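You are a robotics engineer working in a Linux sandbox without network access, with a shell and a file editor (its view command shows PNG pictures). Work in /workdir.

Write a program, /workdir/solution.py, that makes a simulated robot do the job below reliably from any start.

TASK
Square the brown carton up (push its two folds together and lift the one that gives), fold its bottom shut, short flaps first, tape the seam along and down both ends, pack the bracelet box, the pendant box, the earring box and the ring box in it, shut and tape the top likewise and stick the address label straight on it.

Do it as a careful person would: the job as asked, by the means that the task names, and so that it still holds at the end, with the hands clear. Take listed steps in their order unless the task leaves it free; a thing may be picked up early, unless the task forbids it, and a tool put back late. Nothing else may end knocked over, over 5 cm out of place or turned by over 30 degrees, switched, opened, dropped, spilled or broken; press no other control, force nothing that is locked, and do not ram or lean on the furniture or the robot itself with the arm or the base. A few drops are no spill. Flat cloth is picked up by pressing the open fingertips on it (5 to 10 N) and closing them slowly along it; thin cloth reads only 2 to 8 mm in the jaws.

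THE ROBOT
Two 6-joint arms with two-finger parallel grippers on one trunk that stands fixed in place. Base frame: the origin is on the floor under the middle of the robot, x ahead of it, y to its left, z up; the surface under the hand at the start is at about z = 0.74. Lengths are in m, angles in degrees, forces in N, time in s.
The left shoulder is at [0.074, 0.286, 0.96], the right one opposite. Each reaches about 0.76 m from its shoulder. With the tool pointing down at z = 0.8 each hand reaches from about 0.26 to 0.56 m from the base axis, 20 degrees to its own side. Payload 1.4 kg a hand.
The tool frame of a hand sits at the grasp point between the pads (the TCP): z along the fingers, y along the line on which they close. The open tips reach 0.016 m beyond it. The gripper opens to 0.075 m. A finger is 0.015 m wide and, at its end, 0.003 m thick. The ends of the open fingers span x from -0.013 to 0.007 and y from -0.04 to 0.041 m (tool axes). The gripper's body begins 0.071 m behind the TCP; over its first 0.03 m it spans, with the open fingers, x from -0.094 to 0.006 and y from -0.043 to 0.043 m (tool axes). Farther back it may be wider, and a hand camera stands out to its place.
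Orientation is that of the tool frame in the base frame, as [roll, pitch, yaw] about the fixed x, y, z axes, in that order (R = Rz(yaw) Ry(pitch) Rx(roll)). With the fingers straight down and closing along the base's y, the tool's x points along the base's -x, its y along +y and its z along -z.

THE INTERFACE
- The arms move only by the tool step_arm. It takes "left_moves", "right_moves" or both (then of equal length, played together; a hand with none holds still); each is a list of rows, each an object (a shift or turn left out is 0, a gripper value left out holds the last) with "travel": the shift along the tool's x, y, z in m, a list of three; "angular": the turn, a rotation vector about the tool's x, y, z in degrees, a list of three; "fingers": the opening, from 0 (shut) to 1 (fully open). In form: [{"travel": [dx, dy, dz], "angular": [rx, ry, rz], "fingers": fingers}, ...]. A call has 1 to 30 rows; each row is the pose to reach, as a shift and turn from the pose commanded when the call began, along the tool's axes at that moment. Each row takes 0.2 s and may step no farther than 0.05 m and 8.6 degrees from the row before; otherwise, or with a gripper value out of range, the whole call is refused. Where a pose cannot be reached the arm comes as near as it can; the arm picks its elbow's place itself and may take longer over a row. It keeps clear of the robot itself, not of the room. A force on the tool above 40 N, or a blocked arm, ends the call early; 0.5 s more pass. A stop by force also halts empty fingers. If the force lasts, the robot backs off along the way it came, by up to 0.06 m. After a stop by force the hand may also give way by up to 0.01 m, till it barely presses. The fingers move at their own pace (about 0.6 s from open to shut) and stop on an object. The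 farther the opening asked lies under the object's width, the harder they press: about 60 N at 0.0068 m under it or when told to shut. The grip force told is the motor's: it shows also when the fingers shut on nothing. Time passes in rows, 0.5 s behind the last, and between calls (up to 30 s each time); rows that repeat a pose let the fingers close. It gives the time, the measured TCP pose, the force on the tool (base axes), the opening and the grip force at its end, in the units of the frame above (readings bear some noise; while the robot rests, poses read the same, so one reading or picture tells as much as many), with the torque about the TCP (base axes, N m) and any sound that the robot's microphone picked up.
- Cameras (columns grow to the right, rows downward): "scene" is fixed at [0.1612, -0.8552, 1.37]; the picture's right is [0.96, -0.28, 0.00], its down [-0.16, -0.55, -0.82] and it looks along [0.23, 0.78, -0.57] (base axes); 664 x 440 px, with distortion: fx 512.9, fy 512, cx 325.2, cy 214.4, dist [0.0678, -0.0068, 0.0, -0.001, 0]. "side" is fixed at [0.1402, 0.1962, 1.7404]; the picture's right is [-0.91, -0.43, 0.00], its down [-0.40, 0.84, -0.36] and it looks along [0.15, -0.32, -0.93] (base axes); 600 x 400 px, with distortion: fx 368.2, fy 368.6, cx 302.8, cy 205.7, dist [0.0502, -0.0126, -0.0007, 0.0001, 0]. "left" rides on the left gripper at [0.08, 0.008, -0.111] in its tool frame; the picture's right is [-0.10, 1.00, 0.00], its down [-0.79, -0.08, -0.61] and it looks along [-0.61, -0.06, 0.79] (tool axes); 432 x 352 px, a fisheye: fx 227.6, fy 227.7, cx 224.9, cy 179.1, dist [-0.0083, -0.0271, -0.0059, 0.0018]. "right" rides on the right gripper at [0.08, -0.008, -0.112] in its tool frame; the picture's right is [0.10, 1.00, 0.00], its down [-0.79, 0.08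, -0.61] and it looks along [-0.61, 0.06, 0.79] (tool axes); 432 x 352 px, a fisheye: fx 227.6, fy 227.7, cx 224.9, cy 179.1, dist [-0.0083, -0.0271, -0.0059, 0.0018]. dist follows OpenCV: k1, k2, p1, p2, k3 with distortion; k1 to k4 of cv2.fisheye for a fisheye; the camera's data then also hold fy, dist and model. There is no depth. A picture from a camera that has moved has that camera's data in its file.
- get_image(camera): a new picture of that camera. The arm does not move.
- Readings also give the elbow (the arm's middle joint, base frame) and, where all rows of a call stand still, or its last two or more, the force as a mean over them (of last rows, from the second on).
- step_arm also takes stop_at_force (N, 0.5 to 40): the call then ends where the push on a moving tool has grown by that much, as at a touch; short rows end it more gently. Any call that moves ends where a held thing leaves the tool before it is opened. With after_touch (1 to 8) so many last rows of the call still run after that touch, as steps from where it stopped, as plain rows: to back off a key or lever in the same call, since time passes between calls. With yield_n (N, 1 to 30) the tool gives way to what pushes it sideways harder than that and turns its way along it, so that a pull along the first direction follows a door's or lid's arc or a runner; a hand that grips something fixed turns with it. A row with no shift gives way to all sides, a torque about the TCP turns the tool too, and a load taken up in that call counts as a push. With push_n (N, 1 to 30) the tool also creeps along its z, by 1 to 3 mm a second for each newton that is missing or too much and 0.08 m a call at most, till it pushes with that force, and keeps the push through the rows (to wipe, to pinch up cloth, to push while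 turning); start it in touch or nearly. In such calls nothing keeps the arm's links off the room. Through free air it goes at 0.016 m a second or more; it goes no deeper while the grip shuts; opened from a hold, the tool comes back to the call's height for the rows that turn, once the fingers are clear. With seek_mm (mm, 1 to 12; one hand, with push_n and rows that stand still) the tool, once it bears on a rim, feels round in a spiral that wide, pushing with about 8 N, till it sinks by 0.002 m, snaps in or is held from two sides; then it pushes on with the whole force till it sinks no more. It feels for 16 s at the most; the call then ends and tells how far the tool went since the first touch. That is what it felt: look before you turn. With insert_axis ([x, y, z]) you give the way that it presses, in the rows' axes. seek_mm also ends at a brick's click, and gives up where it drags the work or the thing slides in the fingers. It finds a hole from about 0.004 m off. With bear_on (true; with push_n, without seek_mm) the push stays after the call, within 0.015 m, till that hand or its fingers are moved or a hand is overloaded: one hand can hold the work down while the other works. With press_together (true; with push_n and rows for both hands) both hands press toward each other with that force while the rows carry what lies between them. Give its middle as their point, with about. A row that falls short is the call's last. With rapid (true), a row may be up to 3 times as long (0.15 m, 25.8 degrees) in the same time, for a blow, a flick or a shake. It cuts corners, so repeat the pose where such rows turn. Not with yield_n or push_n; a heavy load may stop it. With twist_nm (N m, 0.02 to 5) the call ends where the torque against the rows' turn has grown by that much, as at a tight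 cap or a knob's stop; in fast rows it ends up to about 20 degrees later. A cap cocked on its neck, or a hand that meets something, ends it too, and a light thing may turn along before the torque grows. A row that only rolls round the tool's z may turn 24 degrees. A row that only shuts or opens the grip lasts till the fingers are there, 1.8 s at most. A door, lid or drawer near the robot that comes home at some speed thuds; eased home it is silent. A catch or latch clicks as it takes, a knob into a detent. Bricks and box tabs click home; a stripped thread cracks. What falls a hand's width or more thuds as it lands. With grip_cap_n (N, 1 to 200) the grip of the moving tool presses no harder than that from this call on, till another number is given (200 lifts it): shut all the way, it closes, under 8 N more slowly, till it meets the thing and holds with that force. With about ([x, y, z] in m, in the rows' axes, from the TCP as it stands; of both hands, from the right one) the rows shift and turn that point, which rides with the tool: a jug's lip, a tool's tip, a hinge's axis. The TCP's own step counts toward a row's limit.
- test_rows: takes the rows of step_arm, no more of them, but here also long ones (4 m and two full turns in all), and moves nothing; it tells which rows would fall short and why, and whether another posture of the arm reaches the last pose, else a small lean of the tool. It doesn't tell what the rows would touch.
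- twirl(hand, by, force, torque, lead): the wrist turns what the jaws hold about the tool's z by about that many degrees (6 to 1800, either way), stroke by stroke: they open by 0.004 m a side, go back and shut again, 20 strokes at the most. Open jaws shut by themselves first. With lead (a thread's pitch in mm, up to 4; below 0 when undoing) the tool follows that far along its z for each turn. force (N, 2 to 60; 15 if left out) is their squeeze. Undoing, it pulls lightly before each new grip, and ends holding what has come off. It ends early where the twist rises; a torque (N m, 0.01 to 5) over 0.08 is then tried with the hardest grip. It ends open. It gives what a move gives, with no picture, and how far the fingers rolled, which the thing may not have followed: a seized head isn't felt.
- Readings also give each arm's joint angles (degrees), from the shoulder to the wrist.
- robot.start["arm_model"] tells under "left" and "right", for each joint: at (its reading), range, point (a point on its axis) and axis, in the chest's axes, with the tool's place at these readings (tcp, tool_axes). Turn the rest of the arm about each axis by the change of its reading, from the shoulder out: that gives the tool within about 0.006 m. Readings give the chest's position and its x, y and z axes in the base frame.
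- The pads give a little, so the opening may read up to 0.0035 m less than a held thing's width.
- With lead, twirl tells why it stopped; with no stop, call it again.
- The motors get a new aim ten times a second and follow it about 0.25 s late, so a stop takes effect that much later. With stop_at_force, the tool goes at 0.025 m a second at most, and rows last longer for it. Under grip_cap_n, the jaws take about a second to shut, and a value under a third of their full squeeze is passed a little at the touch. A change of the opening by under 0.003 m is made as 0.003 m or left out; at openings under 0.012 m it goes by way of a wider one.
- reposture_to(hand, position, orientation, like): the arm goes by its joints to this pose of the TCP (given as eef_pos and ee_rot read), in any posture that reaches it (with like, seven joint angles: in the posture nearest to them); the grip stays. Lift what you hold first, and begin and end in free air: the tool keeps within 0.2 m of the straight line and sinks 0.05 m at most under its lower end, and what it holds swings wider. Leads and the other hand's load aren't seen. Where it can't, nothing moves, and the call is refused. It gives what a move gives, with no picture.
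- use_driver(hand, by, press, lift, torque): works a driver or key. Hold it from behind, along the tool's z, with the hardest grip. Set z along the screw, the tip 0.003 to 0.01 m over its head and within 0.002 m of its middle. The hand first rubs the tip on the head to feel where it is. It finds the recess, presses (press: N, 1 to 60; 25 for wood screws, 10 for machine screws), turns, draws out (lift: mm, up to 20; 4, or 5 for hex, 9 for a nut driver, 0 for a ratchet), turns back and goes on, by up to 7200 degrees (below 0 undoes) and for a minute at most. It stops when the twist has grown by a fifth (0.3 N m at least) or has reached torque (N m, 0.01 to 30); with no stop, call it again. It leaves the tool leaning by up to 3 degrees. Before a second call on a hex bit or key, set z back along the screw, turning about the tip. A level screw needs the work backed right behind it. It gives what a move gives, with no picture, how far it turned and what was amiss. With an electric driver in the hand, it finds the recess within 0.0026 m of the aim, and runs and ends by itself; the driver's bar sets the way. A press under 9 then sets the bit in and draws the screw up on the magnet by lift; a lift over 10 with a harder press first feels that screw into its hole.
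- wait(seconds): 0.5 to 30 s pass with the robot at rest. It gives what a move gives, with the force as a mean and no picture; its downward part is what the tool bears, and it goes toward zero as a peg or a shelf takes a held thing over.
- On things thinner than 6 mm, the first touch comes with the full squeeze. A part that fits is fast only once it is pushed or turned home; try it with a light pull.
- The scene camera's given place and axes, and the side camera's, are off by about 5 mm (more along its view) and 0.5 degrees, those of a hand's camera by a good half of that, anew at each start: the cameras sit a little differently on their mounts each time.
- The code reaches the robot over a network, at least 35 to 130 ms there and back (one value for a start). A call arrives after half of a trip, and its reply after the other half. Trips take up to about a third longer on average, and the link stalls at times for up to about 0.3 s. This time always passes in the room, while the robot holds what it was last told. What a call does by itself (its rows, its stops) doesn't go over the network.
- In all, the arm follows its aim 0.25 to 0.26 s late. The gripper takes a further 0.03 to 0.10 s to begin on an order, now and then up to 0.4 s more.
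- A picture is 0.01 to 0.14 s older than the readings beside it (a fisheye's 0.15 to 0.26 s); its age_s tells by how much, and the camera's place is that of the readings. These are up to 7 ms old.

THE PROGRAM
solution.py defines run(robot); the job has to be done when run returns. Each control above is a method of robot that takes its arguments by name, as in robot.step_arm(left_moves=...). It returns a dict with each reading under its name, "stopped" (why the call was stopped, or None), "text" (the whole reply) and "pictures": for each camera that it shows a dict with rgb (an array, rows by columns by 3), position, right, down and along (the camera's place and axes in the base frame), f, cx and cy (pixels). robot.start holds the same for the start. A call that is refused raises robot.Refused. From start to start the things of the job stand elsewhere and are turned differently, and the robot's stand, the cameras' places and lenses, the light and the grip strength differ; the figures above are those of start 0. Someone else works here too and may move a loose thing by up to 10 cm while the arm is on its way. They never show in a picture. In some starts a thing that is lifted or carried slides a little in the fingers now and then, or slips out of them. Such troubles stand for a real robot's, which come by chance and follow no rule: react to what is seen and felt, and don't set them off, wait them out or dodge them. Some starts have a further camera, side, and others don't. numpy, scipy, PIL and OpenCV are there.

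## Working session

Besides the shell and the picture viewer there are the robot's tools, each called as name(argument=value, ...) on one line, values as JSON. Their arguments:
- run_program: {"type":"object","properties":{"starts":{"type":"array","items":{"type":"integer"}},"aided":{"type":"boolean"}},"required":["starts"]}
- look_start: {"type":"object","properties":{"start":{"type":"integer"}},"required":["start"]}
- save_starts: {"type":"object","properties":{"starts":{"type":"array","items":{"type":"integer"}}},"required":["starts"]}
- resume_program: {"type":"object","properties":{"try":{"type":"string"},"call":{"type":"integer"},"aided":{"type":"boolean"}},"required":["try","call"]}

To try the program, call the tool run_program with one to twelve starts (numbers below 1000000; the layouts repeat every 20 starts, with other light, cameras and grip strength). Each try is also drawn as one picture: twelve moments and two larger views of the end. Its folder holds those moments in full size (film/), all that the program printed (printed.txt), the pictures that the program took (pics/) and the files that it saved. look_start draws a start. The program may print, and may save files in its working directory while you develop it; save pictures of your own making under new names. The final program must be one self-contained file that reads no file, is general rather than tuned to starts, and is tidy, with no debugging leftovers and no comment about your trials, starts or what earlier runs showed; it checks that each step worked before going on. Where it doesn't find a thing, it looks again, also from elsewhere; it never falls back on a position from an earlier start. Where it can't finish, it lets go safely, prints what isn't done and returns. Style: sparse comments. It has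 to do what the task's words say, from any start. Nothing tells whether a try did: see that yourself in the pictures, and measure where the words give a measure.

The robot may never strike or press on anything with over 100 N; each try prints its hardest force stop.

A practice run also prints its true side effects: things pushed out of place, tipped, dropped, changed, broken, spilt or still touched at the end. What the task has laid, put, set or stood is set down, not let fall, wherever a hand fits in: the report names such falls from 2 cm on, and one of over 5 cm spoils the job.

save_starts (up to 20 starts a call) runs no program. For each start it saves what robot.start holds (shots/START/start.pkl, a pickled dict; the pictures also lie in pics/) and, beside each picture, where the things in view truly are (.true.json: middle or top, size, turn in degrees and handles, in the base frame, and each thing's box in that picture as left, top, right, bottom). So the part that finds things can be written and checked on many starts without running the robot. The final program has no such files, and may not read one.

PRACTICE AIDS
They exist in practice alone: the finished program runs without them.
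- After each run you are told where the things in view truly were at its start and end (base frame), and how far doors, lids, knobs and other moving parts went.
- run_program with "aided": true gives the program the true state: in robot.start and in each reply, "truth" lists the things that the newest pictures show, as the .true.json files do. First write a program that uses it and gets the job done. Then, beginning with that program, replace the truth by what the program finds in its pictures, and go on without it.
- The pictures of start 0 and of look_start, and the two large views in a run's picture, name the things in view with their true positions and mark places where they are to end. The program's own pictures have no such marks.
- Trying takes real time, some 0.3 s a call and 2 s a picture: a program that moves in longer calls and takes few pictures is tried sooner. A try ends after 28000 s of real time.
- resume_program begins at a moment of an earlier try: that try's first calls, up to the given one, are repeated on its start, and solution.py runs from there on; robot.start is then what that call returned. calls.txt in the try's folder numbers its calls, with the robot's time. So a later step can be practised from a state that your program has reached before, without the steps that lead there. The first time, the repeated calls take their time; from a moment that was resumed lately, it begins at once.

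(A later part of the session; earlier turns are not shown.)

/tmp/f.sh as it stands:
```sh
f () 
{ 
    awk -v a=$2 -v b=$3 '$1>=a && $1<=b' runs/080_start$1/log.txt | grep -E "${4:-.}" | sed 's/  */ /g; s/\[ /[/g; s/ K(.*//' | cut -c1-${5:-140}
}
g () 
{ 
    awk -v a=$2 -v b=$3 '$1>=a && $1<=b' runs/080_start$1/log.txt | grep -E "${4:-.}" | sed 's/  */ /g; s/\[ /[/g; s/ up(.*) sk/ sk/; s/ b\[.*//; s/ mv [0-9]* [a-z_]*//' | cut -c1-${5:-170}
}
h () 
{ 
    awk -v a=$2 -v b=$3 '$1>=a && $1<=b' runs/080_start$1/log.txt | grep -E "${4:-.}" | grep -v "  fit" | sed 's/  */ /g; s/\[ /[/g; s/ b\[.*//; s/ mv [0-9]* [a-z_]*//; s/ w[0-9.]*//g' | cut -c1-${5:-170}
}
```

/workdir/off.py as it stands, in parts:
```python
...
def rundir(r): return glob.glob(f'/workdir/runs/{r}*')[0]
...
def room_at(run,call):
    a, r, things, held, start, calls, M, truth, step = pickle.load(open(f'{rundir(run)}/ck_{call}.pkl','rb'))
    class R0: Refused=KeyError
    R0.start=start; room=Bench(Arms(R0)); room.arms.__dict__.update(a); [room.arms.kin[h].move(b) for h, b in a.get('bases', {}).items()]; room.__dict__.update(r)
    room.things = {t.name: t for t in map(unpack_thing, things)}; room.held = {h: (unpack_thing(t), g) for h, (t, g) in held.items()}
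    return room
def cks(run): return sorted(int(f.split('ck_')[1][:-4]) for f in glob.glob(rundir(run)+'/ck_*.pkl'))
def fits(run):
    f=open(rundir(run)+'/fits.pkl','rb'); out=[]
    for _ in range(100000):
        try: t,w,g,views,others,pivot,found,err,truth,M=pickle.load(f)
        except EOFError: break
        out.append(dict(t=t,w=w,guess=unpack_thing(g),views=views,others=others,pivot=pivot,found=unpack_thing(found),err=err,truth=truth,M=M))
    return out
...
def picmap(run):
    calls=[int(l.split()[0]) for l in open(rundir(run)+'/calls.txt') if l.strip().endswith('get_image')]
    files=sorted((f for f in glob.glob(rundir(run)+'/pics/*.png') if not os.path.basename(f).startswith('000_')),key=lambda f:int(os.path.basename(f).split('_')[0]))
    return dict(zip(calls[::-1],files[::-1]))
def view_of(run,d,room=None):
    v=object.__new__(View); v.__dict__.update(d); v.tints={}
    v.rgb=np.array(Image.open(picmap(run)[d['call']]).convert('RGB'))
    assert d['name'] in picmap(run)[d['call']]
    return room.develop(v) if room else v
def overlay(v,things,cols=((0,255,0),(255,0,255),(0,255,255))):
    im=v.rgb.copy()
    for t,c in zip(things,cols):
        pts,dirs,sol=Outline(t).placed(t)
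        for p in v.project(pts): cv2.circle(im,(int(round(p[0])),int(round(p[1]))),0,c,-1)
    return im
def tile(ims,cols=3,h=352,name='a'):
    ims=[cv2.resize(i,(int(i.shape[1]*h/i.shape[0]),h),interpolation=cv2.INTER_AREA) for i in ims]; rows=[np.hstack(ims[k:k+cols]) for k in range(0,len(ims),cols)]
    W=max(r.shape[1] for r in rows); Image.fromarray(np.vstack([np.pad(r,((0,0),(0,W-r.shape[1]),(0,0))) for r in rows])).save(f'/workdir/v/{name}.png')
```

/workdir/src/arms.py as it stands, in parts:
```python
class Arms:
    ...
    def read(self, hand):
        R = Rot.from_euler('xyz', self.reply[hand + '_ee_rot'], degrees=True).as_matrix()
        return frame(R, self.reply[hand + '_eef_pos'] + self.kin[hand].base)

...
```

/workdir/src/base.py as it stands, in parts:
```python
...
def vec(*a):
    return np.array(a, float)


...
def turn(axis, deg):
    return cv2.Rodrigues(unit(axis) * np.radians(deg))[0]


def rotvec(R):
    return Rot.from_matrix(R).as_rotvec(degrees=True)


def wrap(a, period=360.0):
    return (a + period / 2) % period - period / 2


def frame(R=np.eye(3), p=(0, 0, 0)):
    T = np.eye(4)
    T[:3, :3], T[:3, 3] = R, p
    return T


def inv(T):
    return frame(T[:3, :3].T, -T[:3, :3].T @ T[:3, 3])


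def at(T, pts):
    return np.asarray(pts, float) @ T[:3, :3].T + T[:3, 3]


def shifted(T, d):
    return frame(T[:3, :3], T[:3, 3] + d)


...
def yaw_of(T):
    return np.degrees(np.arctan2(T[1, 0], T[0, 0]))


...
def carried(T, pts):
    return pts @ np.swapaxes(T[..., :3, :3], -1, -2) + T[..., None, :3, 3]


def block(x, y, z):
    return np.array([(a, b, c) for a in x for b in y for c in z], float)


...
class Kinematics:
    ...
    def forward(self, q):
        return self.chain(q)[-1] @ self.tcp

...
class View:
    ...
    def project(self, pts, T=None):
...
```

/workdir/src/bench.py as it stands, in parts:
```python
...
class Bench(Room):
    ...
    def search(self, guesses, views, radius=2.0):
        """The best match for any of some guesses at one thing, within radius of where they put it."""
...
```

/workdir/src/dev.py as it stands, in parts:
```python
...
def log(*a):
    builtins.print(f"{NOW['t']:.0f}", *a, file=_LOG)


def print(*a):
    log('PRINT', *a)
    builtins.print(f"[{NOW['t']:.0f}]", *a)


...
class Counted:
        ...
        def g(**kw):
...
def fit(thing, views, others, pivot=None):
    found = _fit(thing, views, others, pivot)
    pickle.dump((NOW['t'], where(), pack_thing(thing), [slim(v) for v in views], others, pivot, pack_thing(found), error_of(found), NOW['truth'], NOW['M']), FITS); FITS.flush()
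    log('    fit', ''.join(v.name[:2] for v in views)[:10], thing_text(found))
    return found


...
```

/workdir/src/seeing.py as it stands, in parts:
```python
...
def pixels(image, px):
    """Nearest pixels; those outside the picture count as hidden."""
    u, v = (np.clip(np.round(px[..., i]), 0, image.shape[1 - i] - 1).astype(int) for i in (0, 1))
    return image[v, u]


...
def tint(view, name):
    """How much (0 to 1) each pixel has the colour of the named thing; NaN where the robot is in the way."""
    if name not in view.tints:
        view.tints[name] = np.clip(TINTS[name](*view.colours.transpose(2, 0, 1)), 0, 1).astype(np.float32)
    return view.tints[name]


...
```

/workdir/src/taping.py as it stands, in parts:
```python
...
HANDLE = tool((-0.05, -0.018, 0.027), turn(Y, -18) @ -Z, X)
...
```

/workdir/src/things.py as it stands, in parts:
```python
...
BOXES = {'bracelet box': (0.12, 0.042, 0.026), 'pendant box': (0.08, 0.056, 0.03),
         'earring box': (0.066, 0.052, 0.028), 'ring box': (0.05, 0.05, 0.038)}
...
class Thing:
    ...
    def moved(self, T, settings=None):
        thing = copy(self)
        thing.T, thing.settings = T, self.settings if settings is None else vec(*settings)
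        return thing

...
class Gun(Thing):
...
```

```bash
cd /workdir; cat > /tmp/a3.py <<'E'
exec(open('/workdir/off.py').read())
out=[]
for s in (22,23,31,36,39):
    run=f'080_start{s}'; room=room_at(run,cks(run)[-1]); last=-99
    gun=Gun('tape gun',np.eye(4))
    for f in fits(run):
        if f['w']!='shut_long_flaps' or f['t']-last<30 or 'red tape gun' not in f['truth']: continue
        last=f['t']; g=f['truth']['red tape gun']
        q=f['views'][0]['hands']['right'][0]; T=room.arms.kin['right'].forward(q)
        G=T@inv(HANDLE)
        try: views=[view_of(run,d,room) for d in f['views'][-4:]]
        except KeyError: print('no pics',s,f['t']); continue
        res=[]
        for vs in [[v] for v in views]+[views]:
            found=fit(gun.moved(G),vs,[],T@frame(turn(X,90)))
            D=inv(HANDLE)@inv(found.T)@T
            res.append(f"{''.join(v.name[:2] for v in vs)}: {rotvec(D[:3,:3])[1]:.0f}d s{found.share:.2f} c{found.colour:.2f} d{1000*found.doubt:.0f}")
        print(s,round(f['t']),'true',round(g['yaw']-yaw_of(G)),' | '.join(res))
        if (s,round(f['t'])) in ((22,535),(31,533),(36,671),(39,450)):
            for v in views[-3:]: out.append(overlay(v,[gun.moved(G),found]))
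tile(out,3,300)
E
python3 /tmp/a3.py
```

```text
22 535 true 1 sc: 0d s0.10 c0.00 d11 | le: 2d s0.03 c0.05 d45 | scle: 1d s0.05 c0.04 d30
22 1192 true 1 sc: 8d s0.13 c0.00 d11 | le: 0d s0.00 c0.00 d57 | scle: 8d s0.07 c0.00 d11
23 491 true 5 sc: -1d s0.09 c0.00 d48 | le: 0d s0.00 c0.02 d57 | scle: -1d s0.04 c0.01 d48
23 1138 true 5 sc: 0d s0.25 c0.28 d9 | le: 4d s0.13 c0.02 d31 | scle: 0d s0.15 c0.20 d13
31 533 true -14 sc: 2d s0.57 c0.43 d28 | le: 0d s0.00 c0.00 d57 | scle: 2d s0.33 c0.27 d25
31 629 true -11 sc: -0d s0.62 c0.33 d24 | le: -0d s0.06 c0.03 d45 | scle: 11d s0.43 c0.24 d11
31 794 true -2 sc: -3d s0.65 c0.33 d21 | le: -1d s0.08 c0.01 d33 | scle: -0d s0.27 c0.17 d20
31 1395 true -1 sc: -6d s0.62 c0.38 d25 | le: 0d s0.07 c0.05 d39 | scle: -3d s0.28 c0.25 d25
36 544 true -6 sc: -0d s0.00 c0.00 d57 | le: 2d s0.15 c0.09 d20 | scle: 2d s0.15 c0.09 d20
36 635 true 1 sc: 0d s0.00 c0.00 d57 | le: 4d s0.08 c0.05 d30 | scle: 4d s0.08 c0.05 d30
36 671 true 1 sc: 0d s0.00 c0.00 d57 | si: -1d s0.79 c0.39 d6 | le: -2d s0.03 c0.00 d48 | ri: -12d s0.79 c0.67 d4 | scsileri: -1d s0.58 c0.43 d2
36 738 true -1 sc: -0d s0.00 c0.00 d57 | le: -0d s0.07 c0.03 d39 | scle: -0d s0.07 c0.03 d39
36 774 true -1 sc: -0d s0.00 c0.00 d57 | si: -0d s0.79 c0.44 d5 | le: 2d s0.13 c0.06 d33 | ri: -11d s0.82 c0.64 d4 | scsileri: -0d s0.58 c0.42 d2
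39 450 true -12 sc: -0d s0.00 c0.00 d57 | le: 1d s0.15 c0.03 d38 | scle: 1d s0.15 c0.03 d38
39 618 true -1 sc: 0d s0.00 c0.00 d57 | le: 1d s0.08 c0.01 d47 | scle: 1d s0.08 c0.01 d47
39 1436 true 0 sc: 0d s0.00 c0.00 d57 | le: 1d s0.11 c0.06 d29 | scle: 1d s0.11 c0.06 d29
39 1595 true -1 sc: -0d s0.00 c0.00 d57 | le: -0d s0.00 c0.05 d57 | scle: -0d s0.00 c0.05 d57
```

View /workdir/v/a.png

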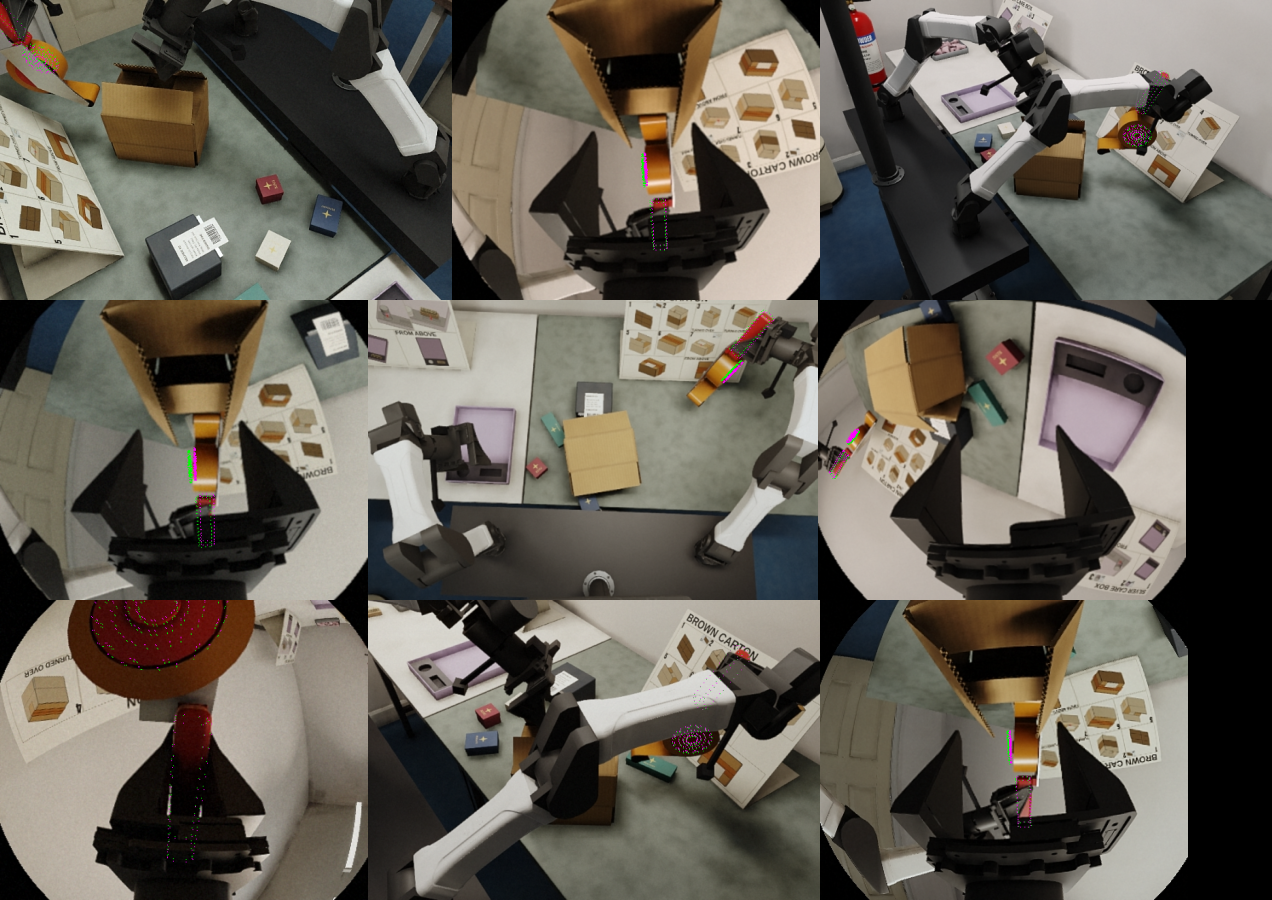

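```bash
cd /workdir; cat > /tmp/a4.py <<'E'
exec(open('/workdir/off.py').read())
for s in (22,23,25,31,32,34,36,38,39):
    run=f'080_start{s}'
    print(s,sorted({(round(f['t']),f['w']) for f in fits(run) if f['w'] in('shut_long_flaps','look_round','hold_aside') and any(v['name']=='right' for v in f['views'])}), len(picmap(run)))
E
python3 /tmp/a4.py
```

```text
22 [] 203
23 [] 222
25 [(424, 'shut_long_flaps'), (433, 'shut_long_flaps')] 88
31 [] 239
32 [] 227
34 [] 205
36 [(554, 'shut_long_flaps'), (635, 'shut_long_flaps'), (657, 'shut_long_flaps'), (671, 'shut_long_flaps'), (738, 'shut_long_flaps'), (761, 'shut_long_flaps'), (774, 'shut_long_flaps')] 148
38 [] 198
39 [(450, 'shut_long_flaps')] 228
```

```bash
cd /workdir; cat > /tmp/a4.py <<'E'
exec(open('/workdir/off.py').read())
out=[]
def scan(view,mount,radius):
    R,A=np.meshgrid(radius+vec(-0.003,-0.0015,0.0015,0.003),np.radians(np.arange(100,261,4)),indexing='ij')
    rim=np.stack([0.033+R*np.cos(A),0.0075+R*np.sin(A),0.055+0*R],-1)
    slides=block(np.arange(-0.02,0.021,0.001),np.arange(-0.006,0.0061,0.002),np.arange(-22,22.1,1))
    D=np.array([frame(turn(Y,a),(x,0,0))@frame(p=(0,y,0)) for x,y,a in slides])
    pts=carried(inv(mount)@D@inv(HANDLE),rim.reshape(-1,3))
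    red=pixels(tint(view,'tape gun'),view.project(pts,np.eye(4))).reshape(len(D),4,-1)
    score=np.nansum(red[:,:2].mean(1)-red[:,2:].mean(1),-1)
    i=score.argmax(); return slides[i]*(1000,1000,1),score[i]
for s in (25,36,39):
    run=f'080_start{s}'; room=room_at(run,cks(run)[-1]); seen=set()
    for f in fits(run):
        if f['w']!='shut_long_flaps': continue
        for d in f['views'][-4:]:
            if d['name']!='right' or d['call'] in seen: continue
            seen.add(d['call']); v=view_of(run,d,room)
            g=f['truth']['red tape gun']; G=room.arms.kin['right'].forward(d['hands']['right'][0])@inv(HANDLE)
            print(s,round(f['t']),'true',round(g['yaw']-yaw_of(G)),(1000*at(inv(G)@f['M'],g['centre'])).round(),[scan(v,room.arms.mount['right'],r) for r in (0.0365,0.038)])
            out.append(np.hstack([v.rgb[:200],cv2.cvtColor((np.nan_to_num(tint(v,'tape gun'),nan=0.3)[:200]*255).astype(np.uint8),cv2.COLOR_GRAY2RGB)]))
tile([out[i] for i in (0,2,3,len(out)-1)],2,150)
E
python3 /tmp/a4.py
```

```text
25 424 true 0 [ 0. -3. 29.] [(array([ 1., -2.,  1.]), np.float32(33.460308)), (array([ 2., -2., -1.]), np.float32(33.81345))]
25 433 true 0 [ 0. -2. 29.] [(array([ 1., -2.,  1.]), np.float32(33.237667)), (array([ 1., -2., -1.]), np.float32(33.558315))]
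36 554 true -6 [ 4. -1. 27.] [(array([4., 0., 1.]), np.float32(30.44182)), (array([ 4.,  0., -2.]), np.float32(30.571415))]
36 635 true 1 [ 3.  2. 31.] [(array([3., 0., 6.]), np.float32(35.450672)), (array([ 1., -2., -1.]), np.float32(35.785748))]
36 657 true 2 [ 3.  1. 32.] [(array([3., 0., 6.]), np.float32(36.02108)), (array([ 2., -2.,  1.]), np.float32(34.89342))]
36 671 true 1 [ 3.  1. 32.] [(array([3., 0., 6.]), np.float32(35.409447)), (array([ 3., -2.,  2.]), np.float32(35.029152))]
36 738 true -1 [-0.  0. 29.] [(array([0., 0., 5.]), np.float32(33.432896)), (array([-2., -2., -1.]), np.float32(33.43247))]
36 761 true -1 [-1. -0. 29.] [(array([0., 0., 5.]), np.float32(33.864048)), (array([-1., -2.,  0.]), np.float32(34.19688))]
36 774 true -2 [-1.  0. 28.] [(array([-2.,  0.,  3.]), np.float32(33.944447)), (array([-2., -2., -1.]), np.float32(34.554966))]
39 450 true -12 [-0. -2. 22.] [(array([ 0., -2., -2.]), np.float32(31.189863)), (array([-1., -4., -7.]), np.float32(31.543806))]
```

View /workdir/v/a.png

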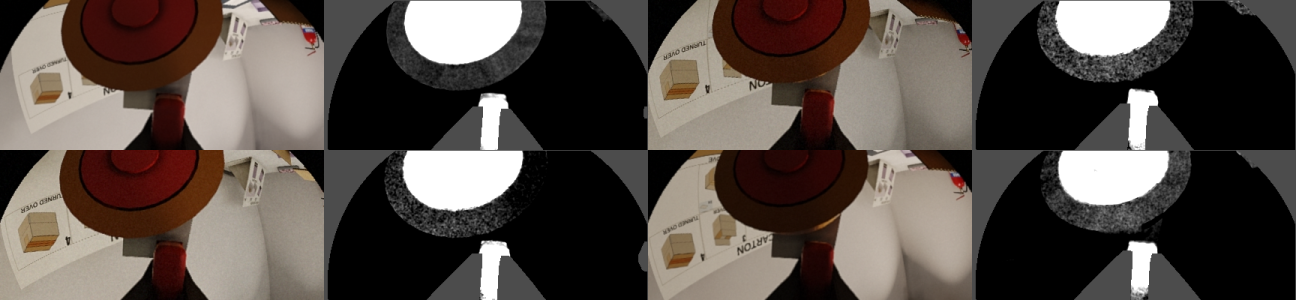

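```bash
cd /workdir; source /tmp/f.sh; f 25 478 521 "see|take_gun|tape|PRINT|TEXT|TIGHT|back_off|recover|return" 120 | grep -v " fit"; echo; f 32 485 525 "see|take_gun|PRINT|TEXT|TIGHT|tape r" 120| grep -v " fit"; echo; f 39 1520 1580 "see|take_gun|PRINT|TEXT|TIGHT|tape r|return" 120| grep -v " fit"; grep -n "def \|^class " src/vision.py src/base.py | cut -c1-110
```

```text
483 mv 296 recover r(176,-517,321) lag(-0,0,4) 0.8d F[2,-2,5] w59.8
491 mv 298 take_gun r(474,-598,114) lag(-1,-2,2) 0.6d F[-7,8,0] w59.8
491 see take_gun tape Gu(535,-537) 33 s0.86 c0.76 d1.2 ERR(-5,2) -0.7 z0.769 tilt0
493 mv 301 take_gun r(497,-584,47) lag(-0,-2,1) 0.2d F[-4,3,3] w59.8
494 mv 302 take_gun r(504,-582,31) lag(2,-3,4) 0.8d F[1,0,3] w59.8
495 mv 303 take_gun r(505,-581,31) lag(3,-3,4) 1.0d F[-4,2,2] w21.8
498 mv 304 take_gun r(503,-578,146) lag(1,1,-1) 0.8d F[0,-1,-8] w21.8
500 TEXT 305 stopped in row 8 (right hand): the held thing left the tool; the commanded pose is now the measured one
500 mv 305 tape r(535,-571,225) lag(0,0,0) 0.0d F[0,0,0] w0.0
500 PRINT tape: stopped in row 8 (right hand): the held thing left the tool; the commanded pose is now the measured one
501 mv 306 back_off l(274,333,256) lag(2,0,-4) 0.6d F[-2,-3,0] w60.2
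502 mv 307 back_off l(274,332,259) lag(2,-0,-1) 0.3d F[3,1,-1] w74.9
503 mv 308 back_off l(275,333,264) lag(4,-0,3) 1.1d F[-1,-1,-4] w74.9
505 mv 310 back_off r(535,-570,225) lag(-0,1,-0) 0.3d F[-8,8,-3] w0.0
506 mv 311 back_off r(534,-568,224) lag(-1,3,-1) 0.8d F[-2,2,2] w19.8
507 mv 312 back_off r(534,-571,223) lag(-1,-0,-3) 0.4d F[6,-8,2] w19.8
513 mv 314 recover r(176,-516,320) lag(-0,2,3) 0.8d F[1,-2,3] w19.8
513 TIGHT take the tape gun -63
513 PRINT tape: there is no room to take the tape gun
515 mv 315 back_off l(274,333,265) lag(-0,0,1) 0.3d F[1,0,-4] w74.9
515 mv 316 back_off l(276,334,263) lag(1,1,-1) 0.1d F[-4,-3,-4] w74.9
516 mv 317 back_off l(274,332,266) lag(-1,-1,1) 0.4d F[0,-2,-5] w74.9
518 mv 319 back_off r(176,-519,314) lag(-0,-1,-3) 0.6d F[2,4,-5] w19.8
520 mv 320 back_off r(176,-515,320) lag(-0,2,3) 1.0d F[3,1,-5] w40.0
520 mv 321 back_off r(176,-518,315) lag(0,-1,-3) 0.7d F[3,3,-6] w40.0
521 PRINT STOPPED in tape the bottom - there is no room to take the tape gun

490 mv 304 take_gun r(383,-570,112) lag(0,1,-1) 0.5d F[1,-1,4] w59.5
490 see take_gun tape Gu(445,-528) 20 s0.77 c0.80 d1.2 ERR(-3,7) -0.1 z0.769 tilt0
492 mv 307 take_gun r(396,-564,45) lag(-2,1,-1) 0.6d F[-1,-2,3] w59.5
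493 mv 308 take_gun r(402,-564,26) lag(-2,-2,-1) 0.4d F[0,-2,4] w59.5
494 mv 309 take_gun r(401,-565,25) lag(-3,-2,-2) 0.9d F[-2,-2,4] w21.8
497 TEXT 310 stopped in row 10 (right hand): the held thing left the tool; the commanded pose is now the measured one
497 mv 310 take_gun r(417,-558,169) lag(0,0,0) 0.0d F[0,0,0] w0.0
497 PRINT tape: stopped in row 10 (right hand): the held thing left the tool; the commanded pose is now the measured one
522 mv 322 take_gun r(393,-566,111) lag(0,1,-2) 0.5d F[1,-1,3] w60.1
522 see take_gun tape Gu(409,-597) 31 s0.69 c0.63 d4.4 ERR(1,3) 4.6 z0.769 tilt0
524 mv 327 take_gun r(350,-654,113) lag(-1,-1,1) 0.8d F[-5,11,0] w60.1
524 see take_gun tape Gu(410,-600) 36 s0.83 c0.81 d1.2 ERR(0,5) -0.6 z0.769 tilt0

1520 TEXT 963 heard: snap
1541 mv 972 return_gun r(444,-568,134) lag(-1,-3,7) 0.7d F[-7,7,-6] w21.8
1544 TEXT 973 stopped in row 7 (right hand): the held thing left the tool; the commanded pose is now the measured one
1544 mv 973 return_gun r(457,-563,67) lag(0,0,0) 0.0d F[1,0,0] w0.0
1544 PRINT tape: stopped in row 7 (right hand): the held thing left the tool; the commanded pose is now the measured one
1570 mv 985 take_gun r(436,-575,115) lag(2,-2,2) 1.0d F[-5,5,1] w60.0
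1571 mv 986 take_gun r(434,-573,114) lag(0,0,1) 0.6d F[-7,7,0] w60.0
1571 see take_gun tape Gu(488,-528) 24 s0.75 c0.72 d1.2 ERR(-1,2) -0.9 z0.769 tilt0
1572 mv 989 take_gun r(440,-566,44) lag(-3,1,-2) 0.9d F[0,0,4] w60.0
1573 mv 990 take_gun r(446,-573,49) lag(3,-5,3) 1.1d F[-6,5,2] w60.0
1574 mv 991 take_gun r(438,-563,41) lag(-6,5,-5) 1.6d F[-1,0,2] w60.0
1575 mv 992 take_gun r(449,-570,49) lag(5,-3,3) 1.0d F[-7,5,2] w60.0
1577 mv 993 take_gun r(449,-565,28) lag(0,0,1) 0.6d F[-2,-1,4] w60.0
1578 mv 994 take_gun r(451,-566,29) lag(2,-1,2) 0.8d F[-6,6,1] w21.9
src/vision.py:1:def bilinear(image, px):
src/vision.py:6:def nudge(T, d):
src/vision.py:11:def hand_shape(opening):
src/vision.py:24:def silhouette(view, pieces, grow=0):
src/vision.py:36:def robot_mask(arms, view):
src/vision.py:56:def brownness(arms, view):
src/vision.py:63:def samples(segments, step=0.006):
src/vision.py:72:def find_edges(image, px, normals, reach):
src/vision.py:83:def locate_camera(view, image, pts, dirs, reaches=(30, 20, 12, 7, 4, 3)):
src/vision.py:99:def flat_outline():
src/vision.py:108:def calibrate(arms, sightings, flat):
src/vision.py:123:    def unpack(x):
src/vision.py:130:    def miss(x):
src/base.py:20:class Failed(Exception):
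src/base.py:24:def require(condition, trouble):
src/base.py:29:def vec(*a):
src/base.py:33:def unit(v):
src/base.py:37:def turn(axis, deg):
src/base.py:41:def rotvec(R):
src/base.py:45:def wrap(a, period=360.0):
src/base.py:49:def frame(R=np.eye(3), p=(0, 0, 0)):
src/base.py:55:def inv(T):
src/base.py:59:def at(T, pts):
src/base.py:63:def shifted(T, d):
src/base.py:67:def tool(p, z, x):
src/base.py:74:def blend(A, B, s):
src/base.py:79:def apart(A, B):
src/base.py:83:def twist(A, B):
src/base.py:87:def close(A, B, metres, degrees):
src/base.py:91:def on_table(x, y, yaw):
src/base.py:95:def yaw_of(T):
src/base.py:99:def fingertip(S, p, z, x):
src/base.py:105:def carried(T, pts):
src/base.py:109:def block(x, y, z):
src/base.py:113:def cuboid(size):
src/base.py:117:def skin(pieces, step=0.02):
src/base.py:129:def solid(T, *size):
src/base.py:133:def around(T, pts):
src/base.py:138:def gap_to(pts, solids, most=0.06):
src/base.py:152:class Kinematics:
src/base.py:155:    def __init__(self, model, chest):
src/base.py:169:    def move(self, shift):
src/base.py:172:    def chain(self, q):
src/base.py:180:    def forward(self, q):
src/base.py:183:    def joint_places(self, q):
src/base.py:186:    def jacobian(self, q):
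src/base.py:193:    def posed(self, q):
src/base.py:213:    def solve(self, T, offset=0.0):
src/base.py:237:class View:
src/base.py:240:    def __init__(self, pic):
src/base.py:250:    def project(self, pts, T=None):
```

```bash
cd /workdir; cat > /tmp/a5.py <<'E'
exec(open('/workdir/off.py').read())
ims=[]
for s,k in ((25,-1),(27,-1),(21,-1),(38,-2)):
    f=sorted(glob.glob(f'/workdir/runs/080_start{s}/film/*'))[k]; ims.append(np.array(Image.open(f).convert('RGB')))
tile(ims,2,380)
E
python3 /tmp/a5.py; source /tmp/f.sh; f 38 835 912 "see|grip|fit|PRINT|TEXT|TIGHT|stow" 130 | head -30;  f 21 215 300 "see|take|PRINT|TEXT|TIGHT|look_round|BAD" 130 | head -40
```

```text
835 fit scle earr Bo(264,149) -30 s0.73 c0.48 d7.1 ERR(-3,3) -0.2 z0.82 tilt2
835 grip put (0,0,0) [0. 0. 0.]
843 fit scle earr Bo(257,152) -30 s0.95 c0.71 d1.1 ERR(1,1) 1.1 z0.754 tilt0
843 see relay earr Bo(257,152) -30 s0.95 c0.71 d1.1 ERR(1,1) 1.1 z0.754 tilt0
855 fit scri earr Bo(257,155) -29 s0.70 c0.53 d1.2 ERR(0,-2) 0.6 z0.754 tilt0
855 fit scsileri earr Bo(257,154) -30 s0.72 c0.56 d1.1 ERR(1,-1) 0.6 z0.754 tilt0
855 fit scsileri earr Bo(257,154) -30 s0.72 c0.56 d1.1 ERR(1,-1) 0.6 z0.754 tilt0
855 fit scsileri earr Bo(257,154) -30 s0.71 c0.56 d1.1 ERR(1,-1) 0.6 z0.754 tilt0
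855 fit scsileri earr Bo(247,152) -120 s0.49 c0.45 d1.2 ERR(10,1) -89.2 z0.754 tilt0
855 fit scsileri earr Bo(257,154) -30 s0.71 c0.56 d1.1 ERR(1,-1) 0.7 z0.754 tilt0
855 see take earr Bo(257,154) -30 s0.72 c0.56 d1.1 ERR(1,-1) 0.6 z0.754 tilt0
869 mv 584 stow r(413,-174,225) lag(-2,1,-4) 0.9d F[8,6,1] w50.5
870 mv 585 stow r(415,-175,229) lag(-0,-0,-1) 0.8d F[-1,0,-5] w50.5
870 fit scri cart St(401,-142) -66 [92, -2, 0, 3, -1] s0.92 c0.60 d1.6 ERR(-1,0) -0.3
870 see stow cart St(401,-142) -66 [92, -2, 0, 3, -1] s0.92 c0.60 d1.6 ERR(-1,0) -0.3
870 fit scri earr Bo(426,-199) 115 s0.71 c0.56 d1.7 ERR(-4,14) 0.8 z0.957 tilt2
870 grip stow (7,0,-13) [-0. -22. 0.]
870 PRINT pack: the earring box has slid in the fingers
881 fit scri earr Bo(363,73) 150 s0.78 c0.61 d1.8 ERR(-9,5) 1.3 z0.823 tilt2
881 grip put (4,0,-9) [-0. -18. -0.]
893 fit scsi earr Bo(361,77) 153 s0.97 c0.62 d5.4 ERR(1,-2) 0.1 z0.754 tilt0
893 fit scsileri earr Bo(360,78) 153 s0.97 c0.46 d3.3 ERR(2,-3) -0.1 z0.754 tilt0
893 see pack earr Bo(360,78) 153 s0.97 c0.46 d3.3 ERR(2,-3) -0.1 z0.754 tilt0
898 fit scri earr Bo(361,76) 153 s0.96 c0.62 d1.1 ERR(1,-1) 0.2 z0.754 tilt0
898 see take earr Bo(361,76) 153 s0.96 c0.62 d1.1 ERR(1,-1) 0.2 z0.754 tilt0
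910 mv 616 stow r(416,-172,227) lag(1,-0,-3) 0.6d F[8,4,1] w50.2
910 mv 617 stow r(414,-171,226) lag(-0,1,-3) 0.5d F[8,3,2] w50.2
912 mv 618 stow r(415,-172,230) lag(1,1,0) 0.4d F[9,6,2] w50.2
912 fit scri cart St(400,-143) -66 [92, -2, 0, 3, 0] s0.92 c0.65 d1.6 ERR(-1,1) -0.3
912 see stow cart St(400,-143) -66 [92, -2, 0, 3, 0] s0.92 c0.65 d1.6 ERR(-1,1) -0.3
215 mv 115 look_round r(559,-87,163) lag(-1,-2,-0) 0.4d F[-13,-4,-2] w74.8
218 mv 117 look_round r(367,-403,425) lag(-2,3,4) 0.8d F[3,1,5] w74.8
218 see clear earr Bo(676,-3) 61 s0.97 c0.72 d1.7 ERR(-6,-2) 0.3 z0.754 tilt0
232 see drag cart Ly(489,-127) -112 [2] s0.97 c0.86 d1.8 ERR(-1,2) 0.2
243 see make_room cart Ly(482,-130) -111 [2] s0.96 c0.90 d2.4 ERR(1,1) 0.3
257 mv 136 take r(643,-30,99) lag(1,-1,8) 0.8d F[-17,-8,0] w74.8
258 mv 137 take r(649,-30,98) lag(6,-1,7) 1.6d F[-5,-3,2] w74.8
259 mv 138 take r(638,-29,84) lag(-5,0,-7) 1.0d F[3,1,4] w74.8
260 mv 139 take r(642,-28,92) lag(-1,2,1) 0.4d F[-11,-4,2] w74.8
266 mv 143 look_round r(367,-405,428) lag(-2,1,7) 1.0d F[4,0,5] w74.8
269 mv 144 look_round l(371,151,249) lag(-1,-2,-3) 1.0d F[0,-1,4] w75.0
271 mv 146 look_round l(550,71,167) lag(1,3,0) 0.5d F[-12,5,-3] w75.0
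275 mv 148 look_round l(276,340,264) lag(-0,0,4) 0.4d F[5,1,3] w75.0
278 mv 149 look_round r(376,-156,248) lag(-2,3,-1) 0.8d F[0,0,3] w74.8
280 mv 151 look_round r(557,-81,164) lag(-1,-3,1) 0.6d F[-13,-3,-3] w74.8
284 mv 153 look_round r(368,-403,427) lag(-2,3,6) 1.2d F[3,0,6] w74.8
284 see take earr Bo(675,-4) 60 s0.96 c0.69 d1.8 ERR(-5,-1) 0.5 z0.754 tilt0
284 TIGHT move the earring box 2
290 mv 157 take r(651,-16,92) lag(-3,2,3) 0.4d F[-13,-7,0] w74.8
291 mv 158 take r(658,-19,96) lag(4,-1,6) 1.2d F[-14,-7,1] w74.8
292 mv 159 take r(657,-22,90) lag(3,-4,1) 0.9d F[-12,-7,2] w74.8
294 mv 160 take r(652,-17,90) lag(-2,1,0) 0.7d F[-14,-8,1] w74.8
299 mv 164 look_round r(368,-402,425) lag(-1,4,4) 1.1d F[3,0,6] w74.8
```

View /workdir/v/a.png

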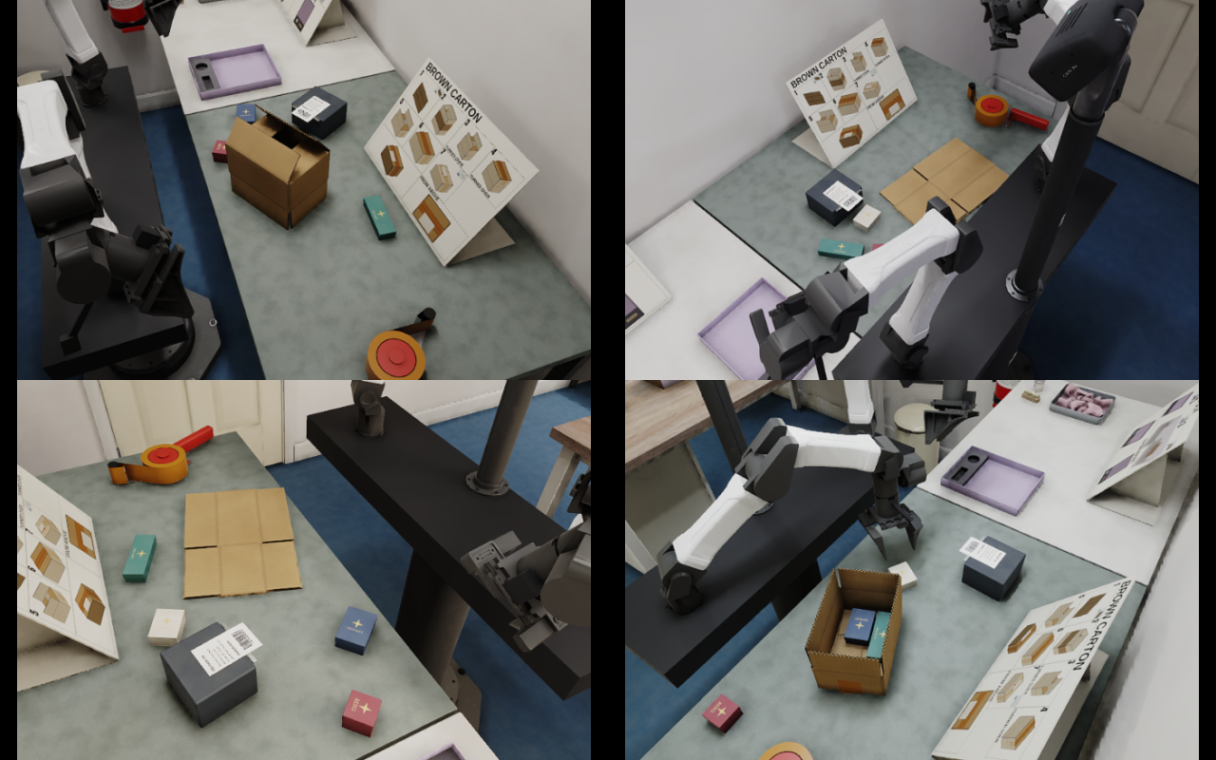

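```bash
cd /workdir; for s in 22 23 25 27 29 31 32 34 36 38 39; do grep -B1 "  grip " runs/080_start$s/log.txt | grep -v "^--" | paste - - | sed 's/  */ /g' | awk -v s=$s '{o=""; for(i=1;i<=NF;i++) if ($i ~ /^tilt|^ERR|^s0|^d[0-9]|^(brac|pend|earr|ring)$/) o=o" "$i; split($0,a,"grip"); print s,o,a[2]}' | grep -v "(0,0,0) \[0. 0. 0.\]" | tr -d '\t' ; done | awk '{print}' | cut -c1-100 | column -c 220 | head -60
```

```text
bash: column: command not found
```

```bash
cd /workdir; python3 - <<'E'
import re,glob
rows=[]
for f in sorted(glob.glob('/workdir/runs/080_*/log.txt')):
    L=open(f).read().split('\n')
    for a,b in zip(L,L[1:]):
        if '  grip ' in b:
            m=re.search(r'(brac|pend|earr|ring).* s([-\d.]+) c([\d.]+) d([\d.]+)',a); t=re.search(r'tilt(\d+)',a)
            g=re.search(r'grip (\w+) \((.*)\) \[(.*)\]',b); r=float(g[3].split()[1])
            rows.append((m[1],f[-10:-8],g[1][0],g[2],int(r),t and int(t[1]),m[2],m[4]))
for n in ('brac','pend','earr','ring'):
    print(n,' | '.join(f"{r[1]}{r[2]} ({r[3].replace(',0,',',')}) {r[4]}/{r[5]}" for r in rows if r[0]==n))
E
```

```text
brac 22p (0,0) 0/20 | 22p (2,-5) -2/1 | 22s (0,-0,4) 1/0 | 23p (-3,3) 0/6 | 23p (3,6) 2/1 | 23s (1,-4) -1/1 | 27p (1,-0,3) 0/2 | 31p (-2,-0,0) 2/10 | 31p (0,-0,-2) -1/12 | 31s (2,-3) 1/0 | 32p (-1,-0,-1) -1/13 | 32s (-3,-3) 2/2 | 34p (-0,-0,2) -2/1 | 34s (4,4) 2/2 | 36p (-1,-1) 1/1 | 38p (-4,2) 0/1 | 38p (-4,-0,2) -2/12 | 38s (-1,-0,-0) 2/2 | 39p (3,-0,-4) -2/20 | 39s (1,-0,-6) 2/1
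pend 22p (0,-0,4) 3/2 | 22s (1,3) 2/1 | 23p (3,0) -1/1 | 23s (1,-4) 4/16 | 31p (1,1) -3/1 | 31s (-0,-0,3) -1/2 | 32p (-1,-0,-1) 0/1 | 32s (-2,-0,-5) 8/6 | 34p (1,-0,4) 4/2 | 34s (1,3) 3/3 | 38p (0,-0) -2/1 | 38s (4,1) 3/0 | 39p (3,-1) -2/1 | 39s (1,1) 1/3
earr 22p (0,0) 0/1 | 22s (-0,0) 0/1 | 23p (1,-0,-10) -18/4 | 23s (0,0) 0/0 | 31p (0,0) 0/2 | 31s (1,2) 0/1 | 32p (0,-13) -33/2 | 32s (1,-0,-3) 1/1 | 34p (0,0) 0/13 | 34s (-1,5) -1/2 | 36p (6,-20) -30/20 | 38p (0,0) 0/2 | 38s (7,-13) -22/2 | 38p (4,-9) -18/2 | 38s (10,-16) -24/2 | 38p (7,-12) -16/3 | 38s (8,-0,-16) -20/4 | 38p (5,-13) -15/5 | 38s (7,-14) -23/1 | 38p (4,-11) -17/1 | 39p (0,0) 0/0 | 39s (5,-0,-2) 2/1
ring 22s (-6,-0,12) -3/4 | 23s (-4,8) -3/2 | 31p (1,-0,3) 3/1 | 31s (-6,7) -2/3 | 32p (-1,-0,-5) 2/1 | 32s (-1,1) -1/5 | 34p (-2,1) 3/1 | 34s (-6,8) -3/5 | 38p (-2,-0,3) 2/1 | 39p (1,-0,-5) 2/1 | 39s (0,-0,-3) -1/3
```

```bash
cd /workdir; python3 - <<'E'
import re,glob
for f in sorted(glob.glob('/workdir/runs/080_*/log.txt')):
    L=open(f).read().split('\n'); seg=None; out=[]
    for l in L:
        if ' == ' in l:
            if seg: out.append(seg)
            seg=[l.split()[2],l.split()[3],[]] if l.split()[2] in('fold_pair','bend') else None
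        elif seg and ('mv' in l) and (' fold_pair' in l or ' bend' in l):
            m=re.search(r'b\[(.*?)\] t\[(.*?)\]',l)
            if m: seg[2].append((float(l.split()[0]),m[1],m[2],l))
    for name,k,rows in out:
        if not rows or rows[0][0]<800: continue
        if name=='fold_pair':
            print(f[-10:-8],'pair',' '.join(','.join(r[2].split(',')[1::2]) for r in rows[-12:] ), '| F', [re.findall(r'F\[.*?\]',r[3]) for r in rows[-3:-2]])
        elif k in '02':
            print('    bend',k,re.search(r'bend (\w)',rows[0][3])[1],' '.join(r[2].replace('-0','0') for r in rows[:5]))
E
cat > /tmp/a6.py <<'E'
exec(open('/workdir/off.py').read())
for s in (22,23,31,32,34,39):
    run=f'080_start{s}'
    F=[f for f in fits(run) if f['w']=='fold_pair'][-1]
    print(s,[(n[:4],round(1000*(t['foot_top_z'][1]-0.74)),t['tilt']) for n,t in F['truth'].items() if n in BOXES])
E
python3 /tmp/a6.py
```

```text
22 pair 80,74 80,74 80,74 80,79 89,90 100,97 109,104 118,112 127,120 132,131 132,135 80,82 | F [['F[-2,-1,4]', 'F[0,3,6]']]
    bend 2 r 9,80,-1,82 22,80,-1,84 37,84,-1,86 51,86,-1,88 64,88,-1,88
    bend 0 l 39,84,11,86 38,85,26,86 38,87,40,86 38,88,53,86 38,88,66,88
23 pair 25,23 25,23 25,23 42,37 56,51 77,66 96,86 108,100 122,111 132,124 130,128 80,76 | F [['F[-8,7,4]', 'F[1,2,6]']]
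    bend 2 r 6,80,0,77 17,80,0,78 22,82,0,80 47,87,0,86 64,88,0,88
    bend 0 l 38,86,12,85 38,86,26,85 38,86,40,86 38,87,53,87 38,88,66,88
31 pair 24,24 24,24 24,24 42,32 55,48 78,59 98,81 109,98 124,110 132,124 130,132 80,77 | F [['F[-8,5,3]', 'F[0,1,6]']]
    bend 2 r 9,80,0,77 18,80,0,79 22,82,0,81 47,87,0,86 64,88,0,88
    bend 0 l 38,86,10,85 38,86,24,85 38,86,37,86 38,87,51,87 38,88,64,88
32 pair 24,23 24,23 24,23 45,34 57,50 78,64 98,82 109,100 123,108 132,121 127,125 80,74 | F [['F[-9,6,2]', 'F[0,2,6]']]
    bend 2 l 9,80,-1,74 15,80,-1,76 17,81,-1,77 19,82,-1,78 21,83,-1,79
    bend 0 l 38,87,11,84 38,87,24,85 38,86,38,86 38,86,52,88 38,88,64,88
34 pair 25,23 25,23 25,23 43,34 55,51 76,64 97,82 108,99 115,109 116,124 119,130 71,76 | F [['F[-7,6,2]', 'F[0,4,10]']]
    bend 2 r 6,71,-1,76 12,72,-1,77 12,72,-1,78 13,73,-1,79 14,74,-1,80
39 pair 80,75 80,75 80,75 81,79 90,87 102,97 112,104 124,113 127,121 133,136 133,142 80,86 | F [['F[0,-3,4]', 'F[-3,3,7]']]
    bend 2 r 12,80,0,86 27,80,0,87 41,84,0,88 54,86,0,88 66,87,0,89
    bend 0 l 39,83,10,88 38,85,23,87 38,86,38,86 38,88,52,86 38,88,63,87
22 [('brac', 33, 0), ('earr', 35, 0), ('ring', 45, 0), ('pend', 37, 0)]
23 [('brac', 36, 3), ('pend', 38, 0), ('earr', 35, 0), ('ring', 45, 0)]
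31 [('brac', 36, 3), ('pend', 37, 0), ('earr', 35, 0), ('ring', 45, 0)]
32 [('brac', 36, 3), ('pend', 37, 0), ('earr', 35, 0), ('ring', 45, 0)]
34 [('brac', 36, 3), ('pend', 37, 0), ('earr', 35, 0), ('ring', 67, 37)]
39 [('brac', 36, 3), ('pend', 37, 0), ('earr', 35, 0), ('ring', 45, 0)]
```

```bash
cd /workdir; cat > /tmp/a6.py <<'E'
exec(open('/workdir/off.py').read())
out=[]
for s in (22,23,31,32,34,39):
    run=f'080_start{s}'; FF=fits(run)
    for which in (-1,0):
        S=[f for f in FF if f['w']=='stow' and f['found'].name=='carton']
        F=S[-1] if which else [f for f in FF if f['t']>S[-1]['t']+5 and f['found'].name=='carton'][0]
        C=F['found'].T; e=F['err']
        if e: C=shifted(C,e[0])
        print(s,'before' if which else 'after ',[(n[:4],(1000*at(inv(C)@F['M'],t['centre'])[:2]).round().astype(int).tolist(),round(wrap(t['yaw']-yaw_of(C),90)),t['tilt']) for n,t in F['truth'].items() if n in BOXES])
    pm=picmap(run); call=[int(l.split()[2]) for l in open(rundir(run)+'/log.txt') if ' mv ' in l and ' stow ' in l][-1]
    p=[pm[c] for c in sorted(pm) if c>call and 'right' in pm[c]][0]; out.append(np.array(Image.open(p).convert('RGB'))[:260])
tile(out,3,240)
E
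python3 /tmp/a6.py; source /tmp/f.sh; f 34 905 935 "stow|grip|TEXT" 110 | grep -v " fit"
```

```text
22 before [('brac', [-28, 36], 0, 0), ('pend', [-42, -12], 0, 0), ('earr', [47, -18], -3, 0), ('ring', [61, 4], 0, 4)]
22 after  [('brac', [-28, 37], 0, 0), ('pend', [-41, -12], 0, 0), ('earr', [47, -17], -3, 0), ('ring', [62, 40], -4, 0)]
23 before [('brac', [-30, 35], 1, 0), ('pend', [-40, -17], 3, 0), ('earr', [46, -24], -1, 0), ('ring', [61, -3], -2, 2)]
23 after  [('brac', [-30, 35], 1, 0), ('pend', [-40, -17], 2, 0), ('earr', [46, -25], -1, 0), ('ring', [59, 28], 2, 0)]
31 before [('brac', [-29, 34], -1, 0), ('pend', [-44, -18], -2, 0), ('earr', [51, -20], -4, 0), ('ring', [65, -2], -1, 3)]
31 after  [('brac', [-29, 35], 0, 0), ('pend', [-44, -19], -1, 0), ('earr', [51, -20], -3, 0), ('ring', [62, 36], -8, 0)]
32 before [('brac', [-30, 33], 3, 3), ('pend', [-44, -16], 3, 0), ('earr', [48, -21], 0, 0), ('ring', [61, 0], 0, 5)]
32 after  [('brac', [-30, 34], 2, 3), ('pend', [-44, -16], 2, 0), ('earr', [48, -21], -1, 0), ('ring', [63, 39], -2, 0)]
34 before [('brac', [-31, 37], 3, 0), ('pend', [-45, -13], 2, 0), ('earr', [53, -14], 1, 0), ('ring', [64, 0], -1, 5)]
34 after  [('brac', [-31, 38], 2, 0), ('pend', [-45, -14], 2, 0), ('earr', [53, -15], 1, 0), ('ring', [64, 39], 0, 39)]
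39 before [('brac', [-31, 38], 0, 3), ('pend', [-47, -16], 0, 0), ('earr', [50, -18], 0, 0), ('ring', [60, 3], -1, 3)]
39 after  [('brac', [-30, 38], 0, 3), ('pend', [-46, -15], -1, 0), ('earr', [49, -19], -1, 0), ('ring', [64, 42], -1, 0)]
915 mv 582 stow r(418,-191,234) lag(-2,-1,-1) 0.9d F[-3,-1,0] w48.1
915 see stow cart St(398,-144) -66 [93, -1, 0, 3, 2] s0.94 c0.58 d2.1 ERR(1,-1) 0.9
915 grip stow (-6,0,8) [-0. -3. -0.]
918 mv 585 stow r(417,-186,155) lag(0,-0,-1) 0.3d F[1,-1,2] w48.1
920 mv 586 stow r(430,-180,91) lag(-5,-2,-5) 1.4d F[1,0,2] w48.1
921 mv 587 stow r(440,-174,72) lag(5,4,7) 1.8d F[0,0,4] w48.1
922 mv 588 stow r(437,-175,68) lag(2,2,3) 1.0d F[0,0,2] w58.2
923 mv 589 stow r(439,-175,98) lag(4,3,3) 1.0d F[0,0,-5] w58.2
926 mv 590 stow r(419,-187,234) lag(2,-1,-1) 0.6d F[2,2,-4] w58.2
```

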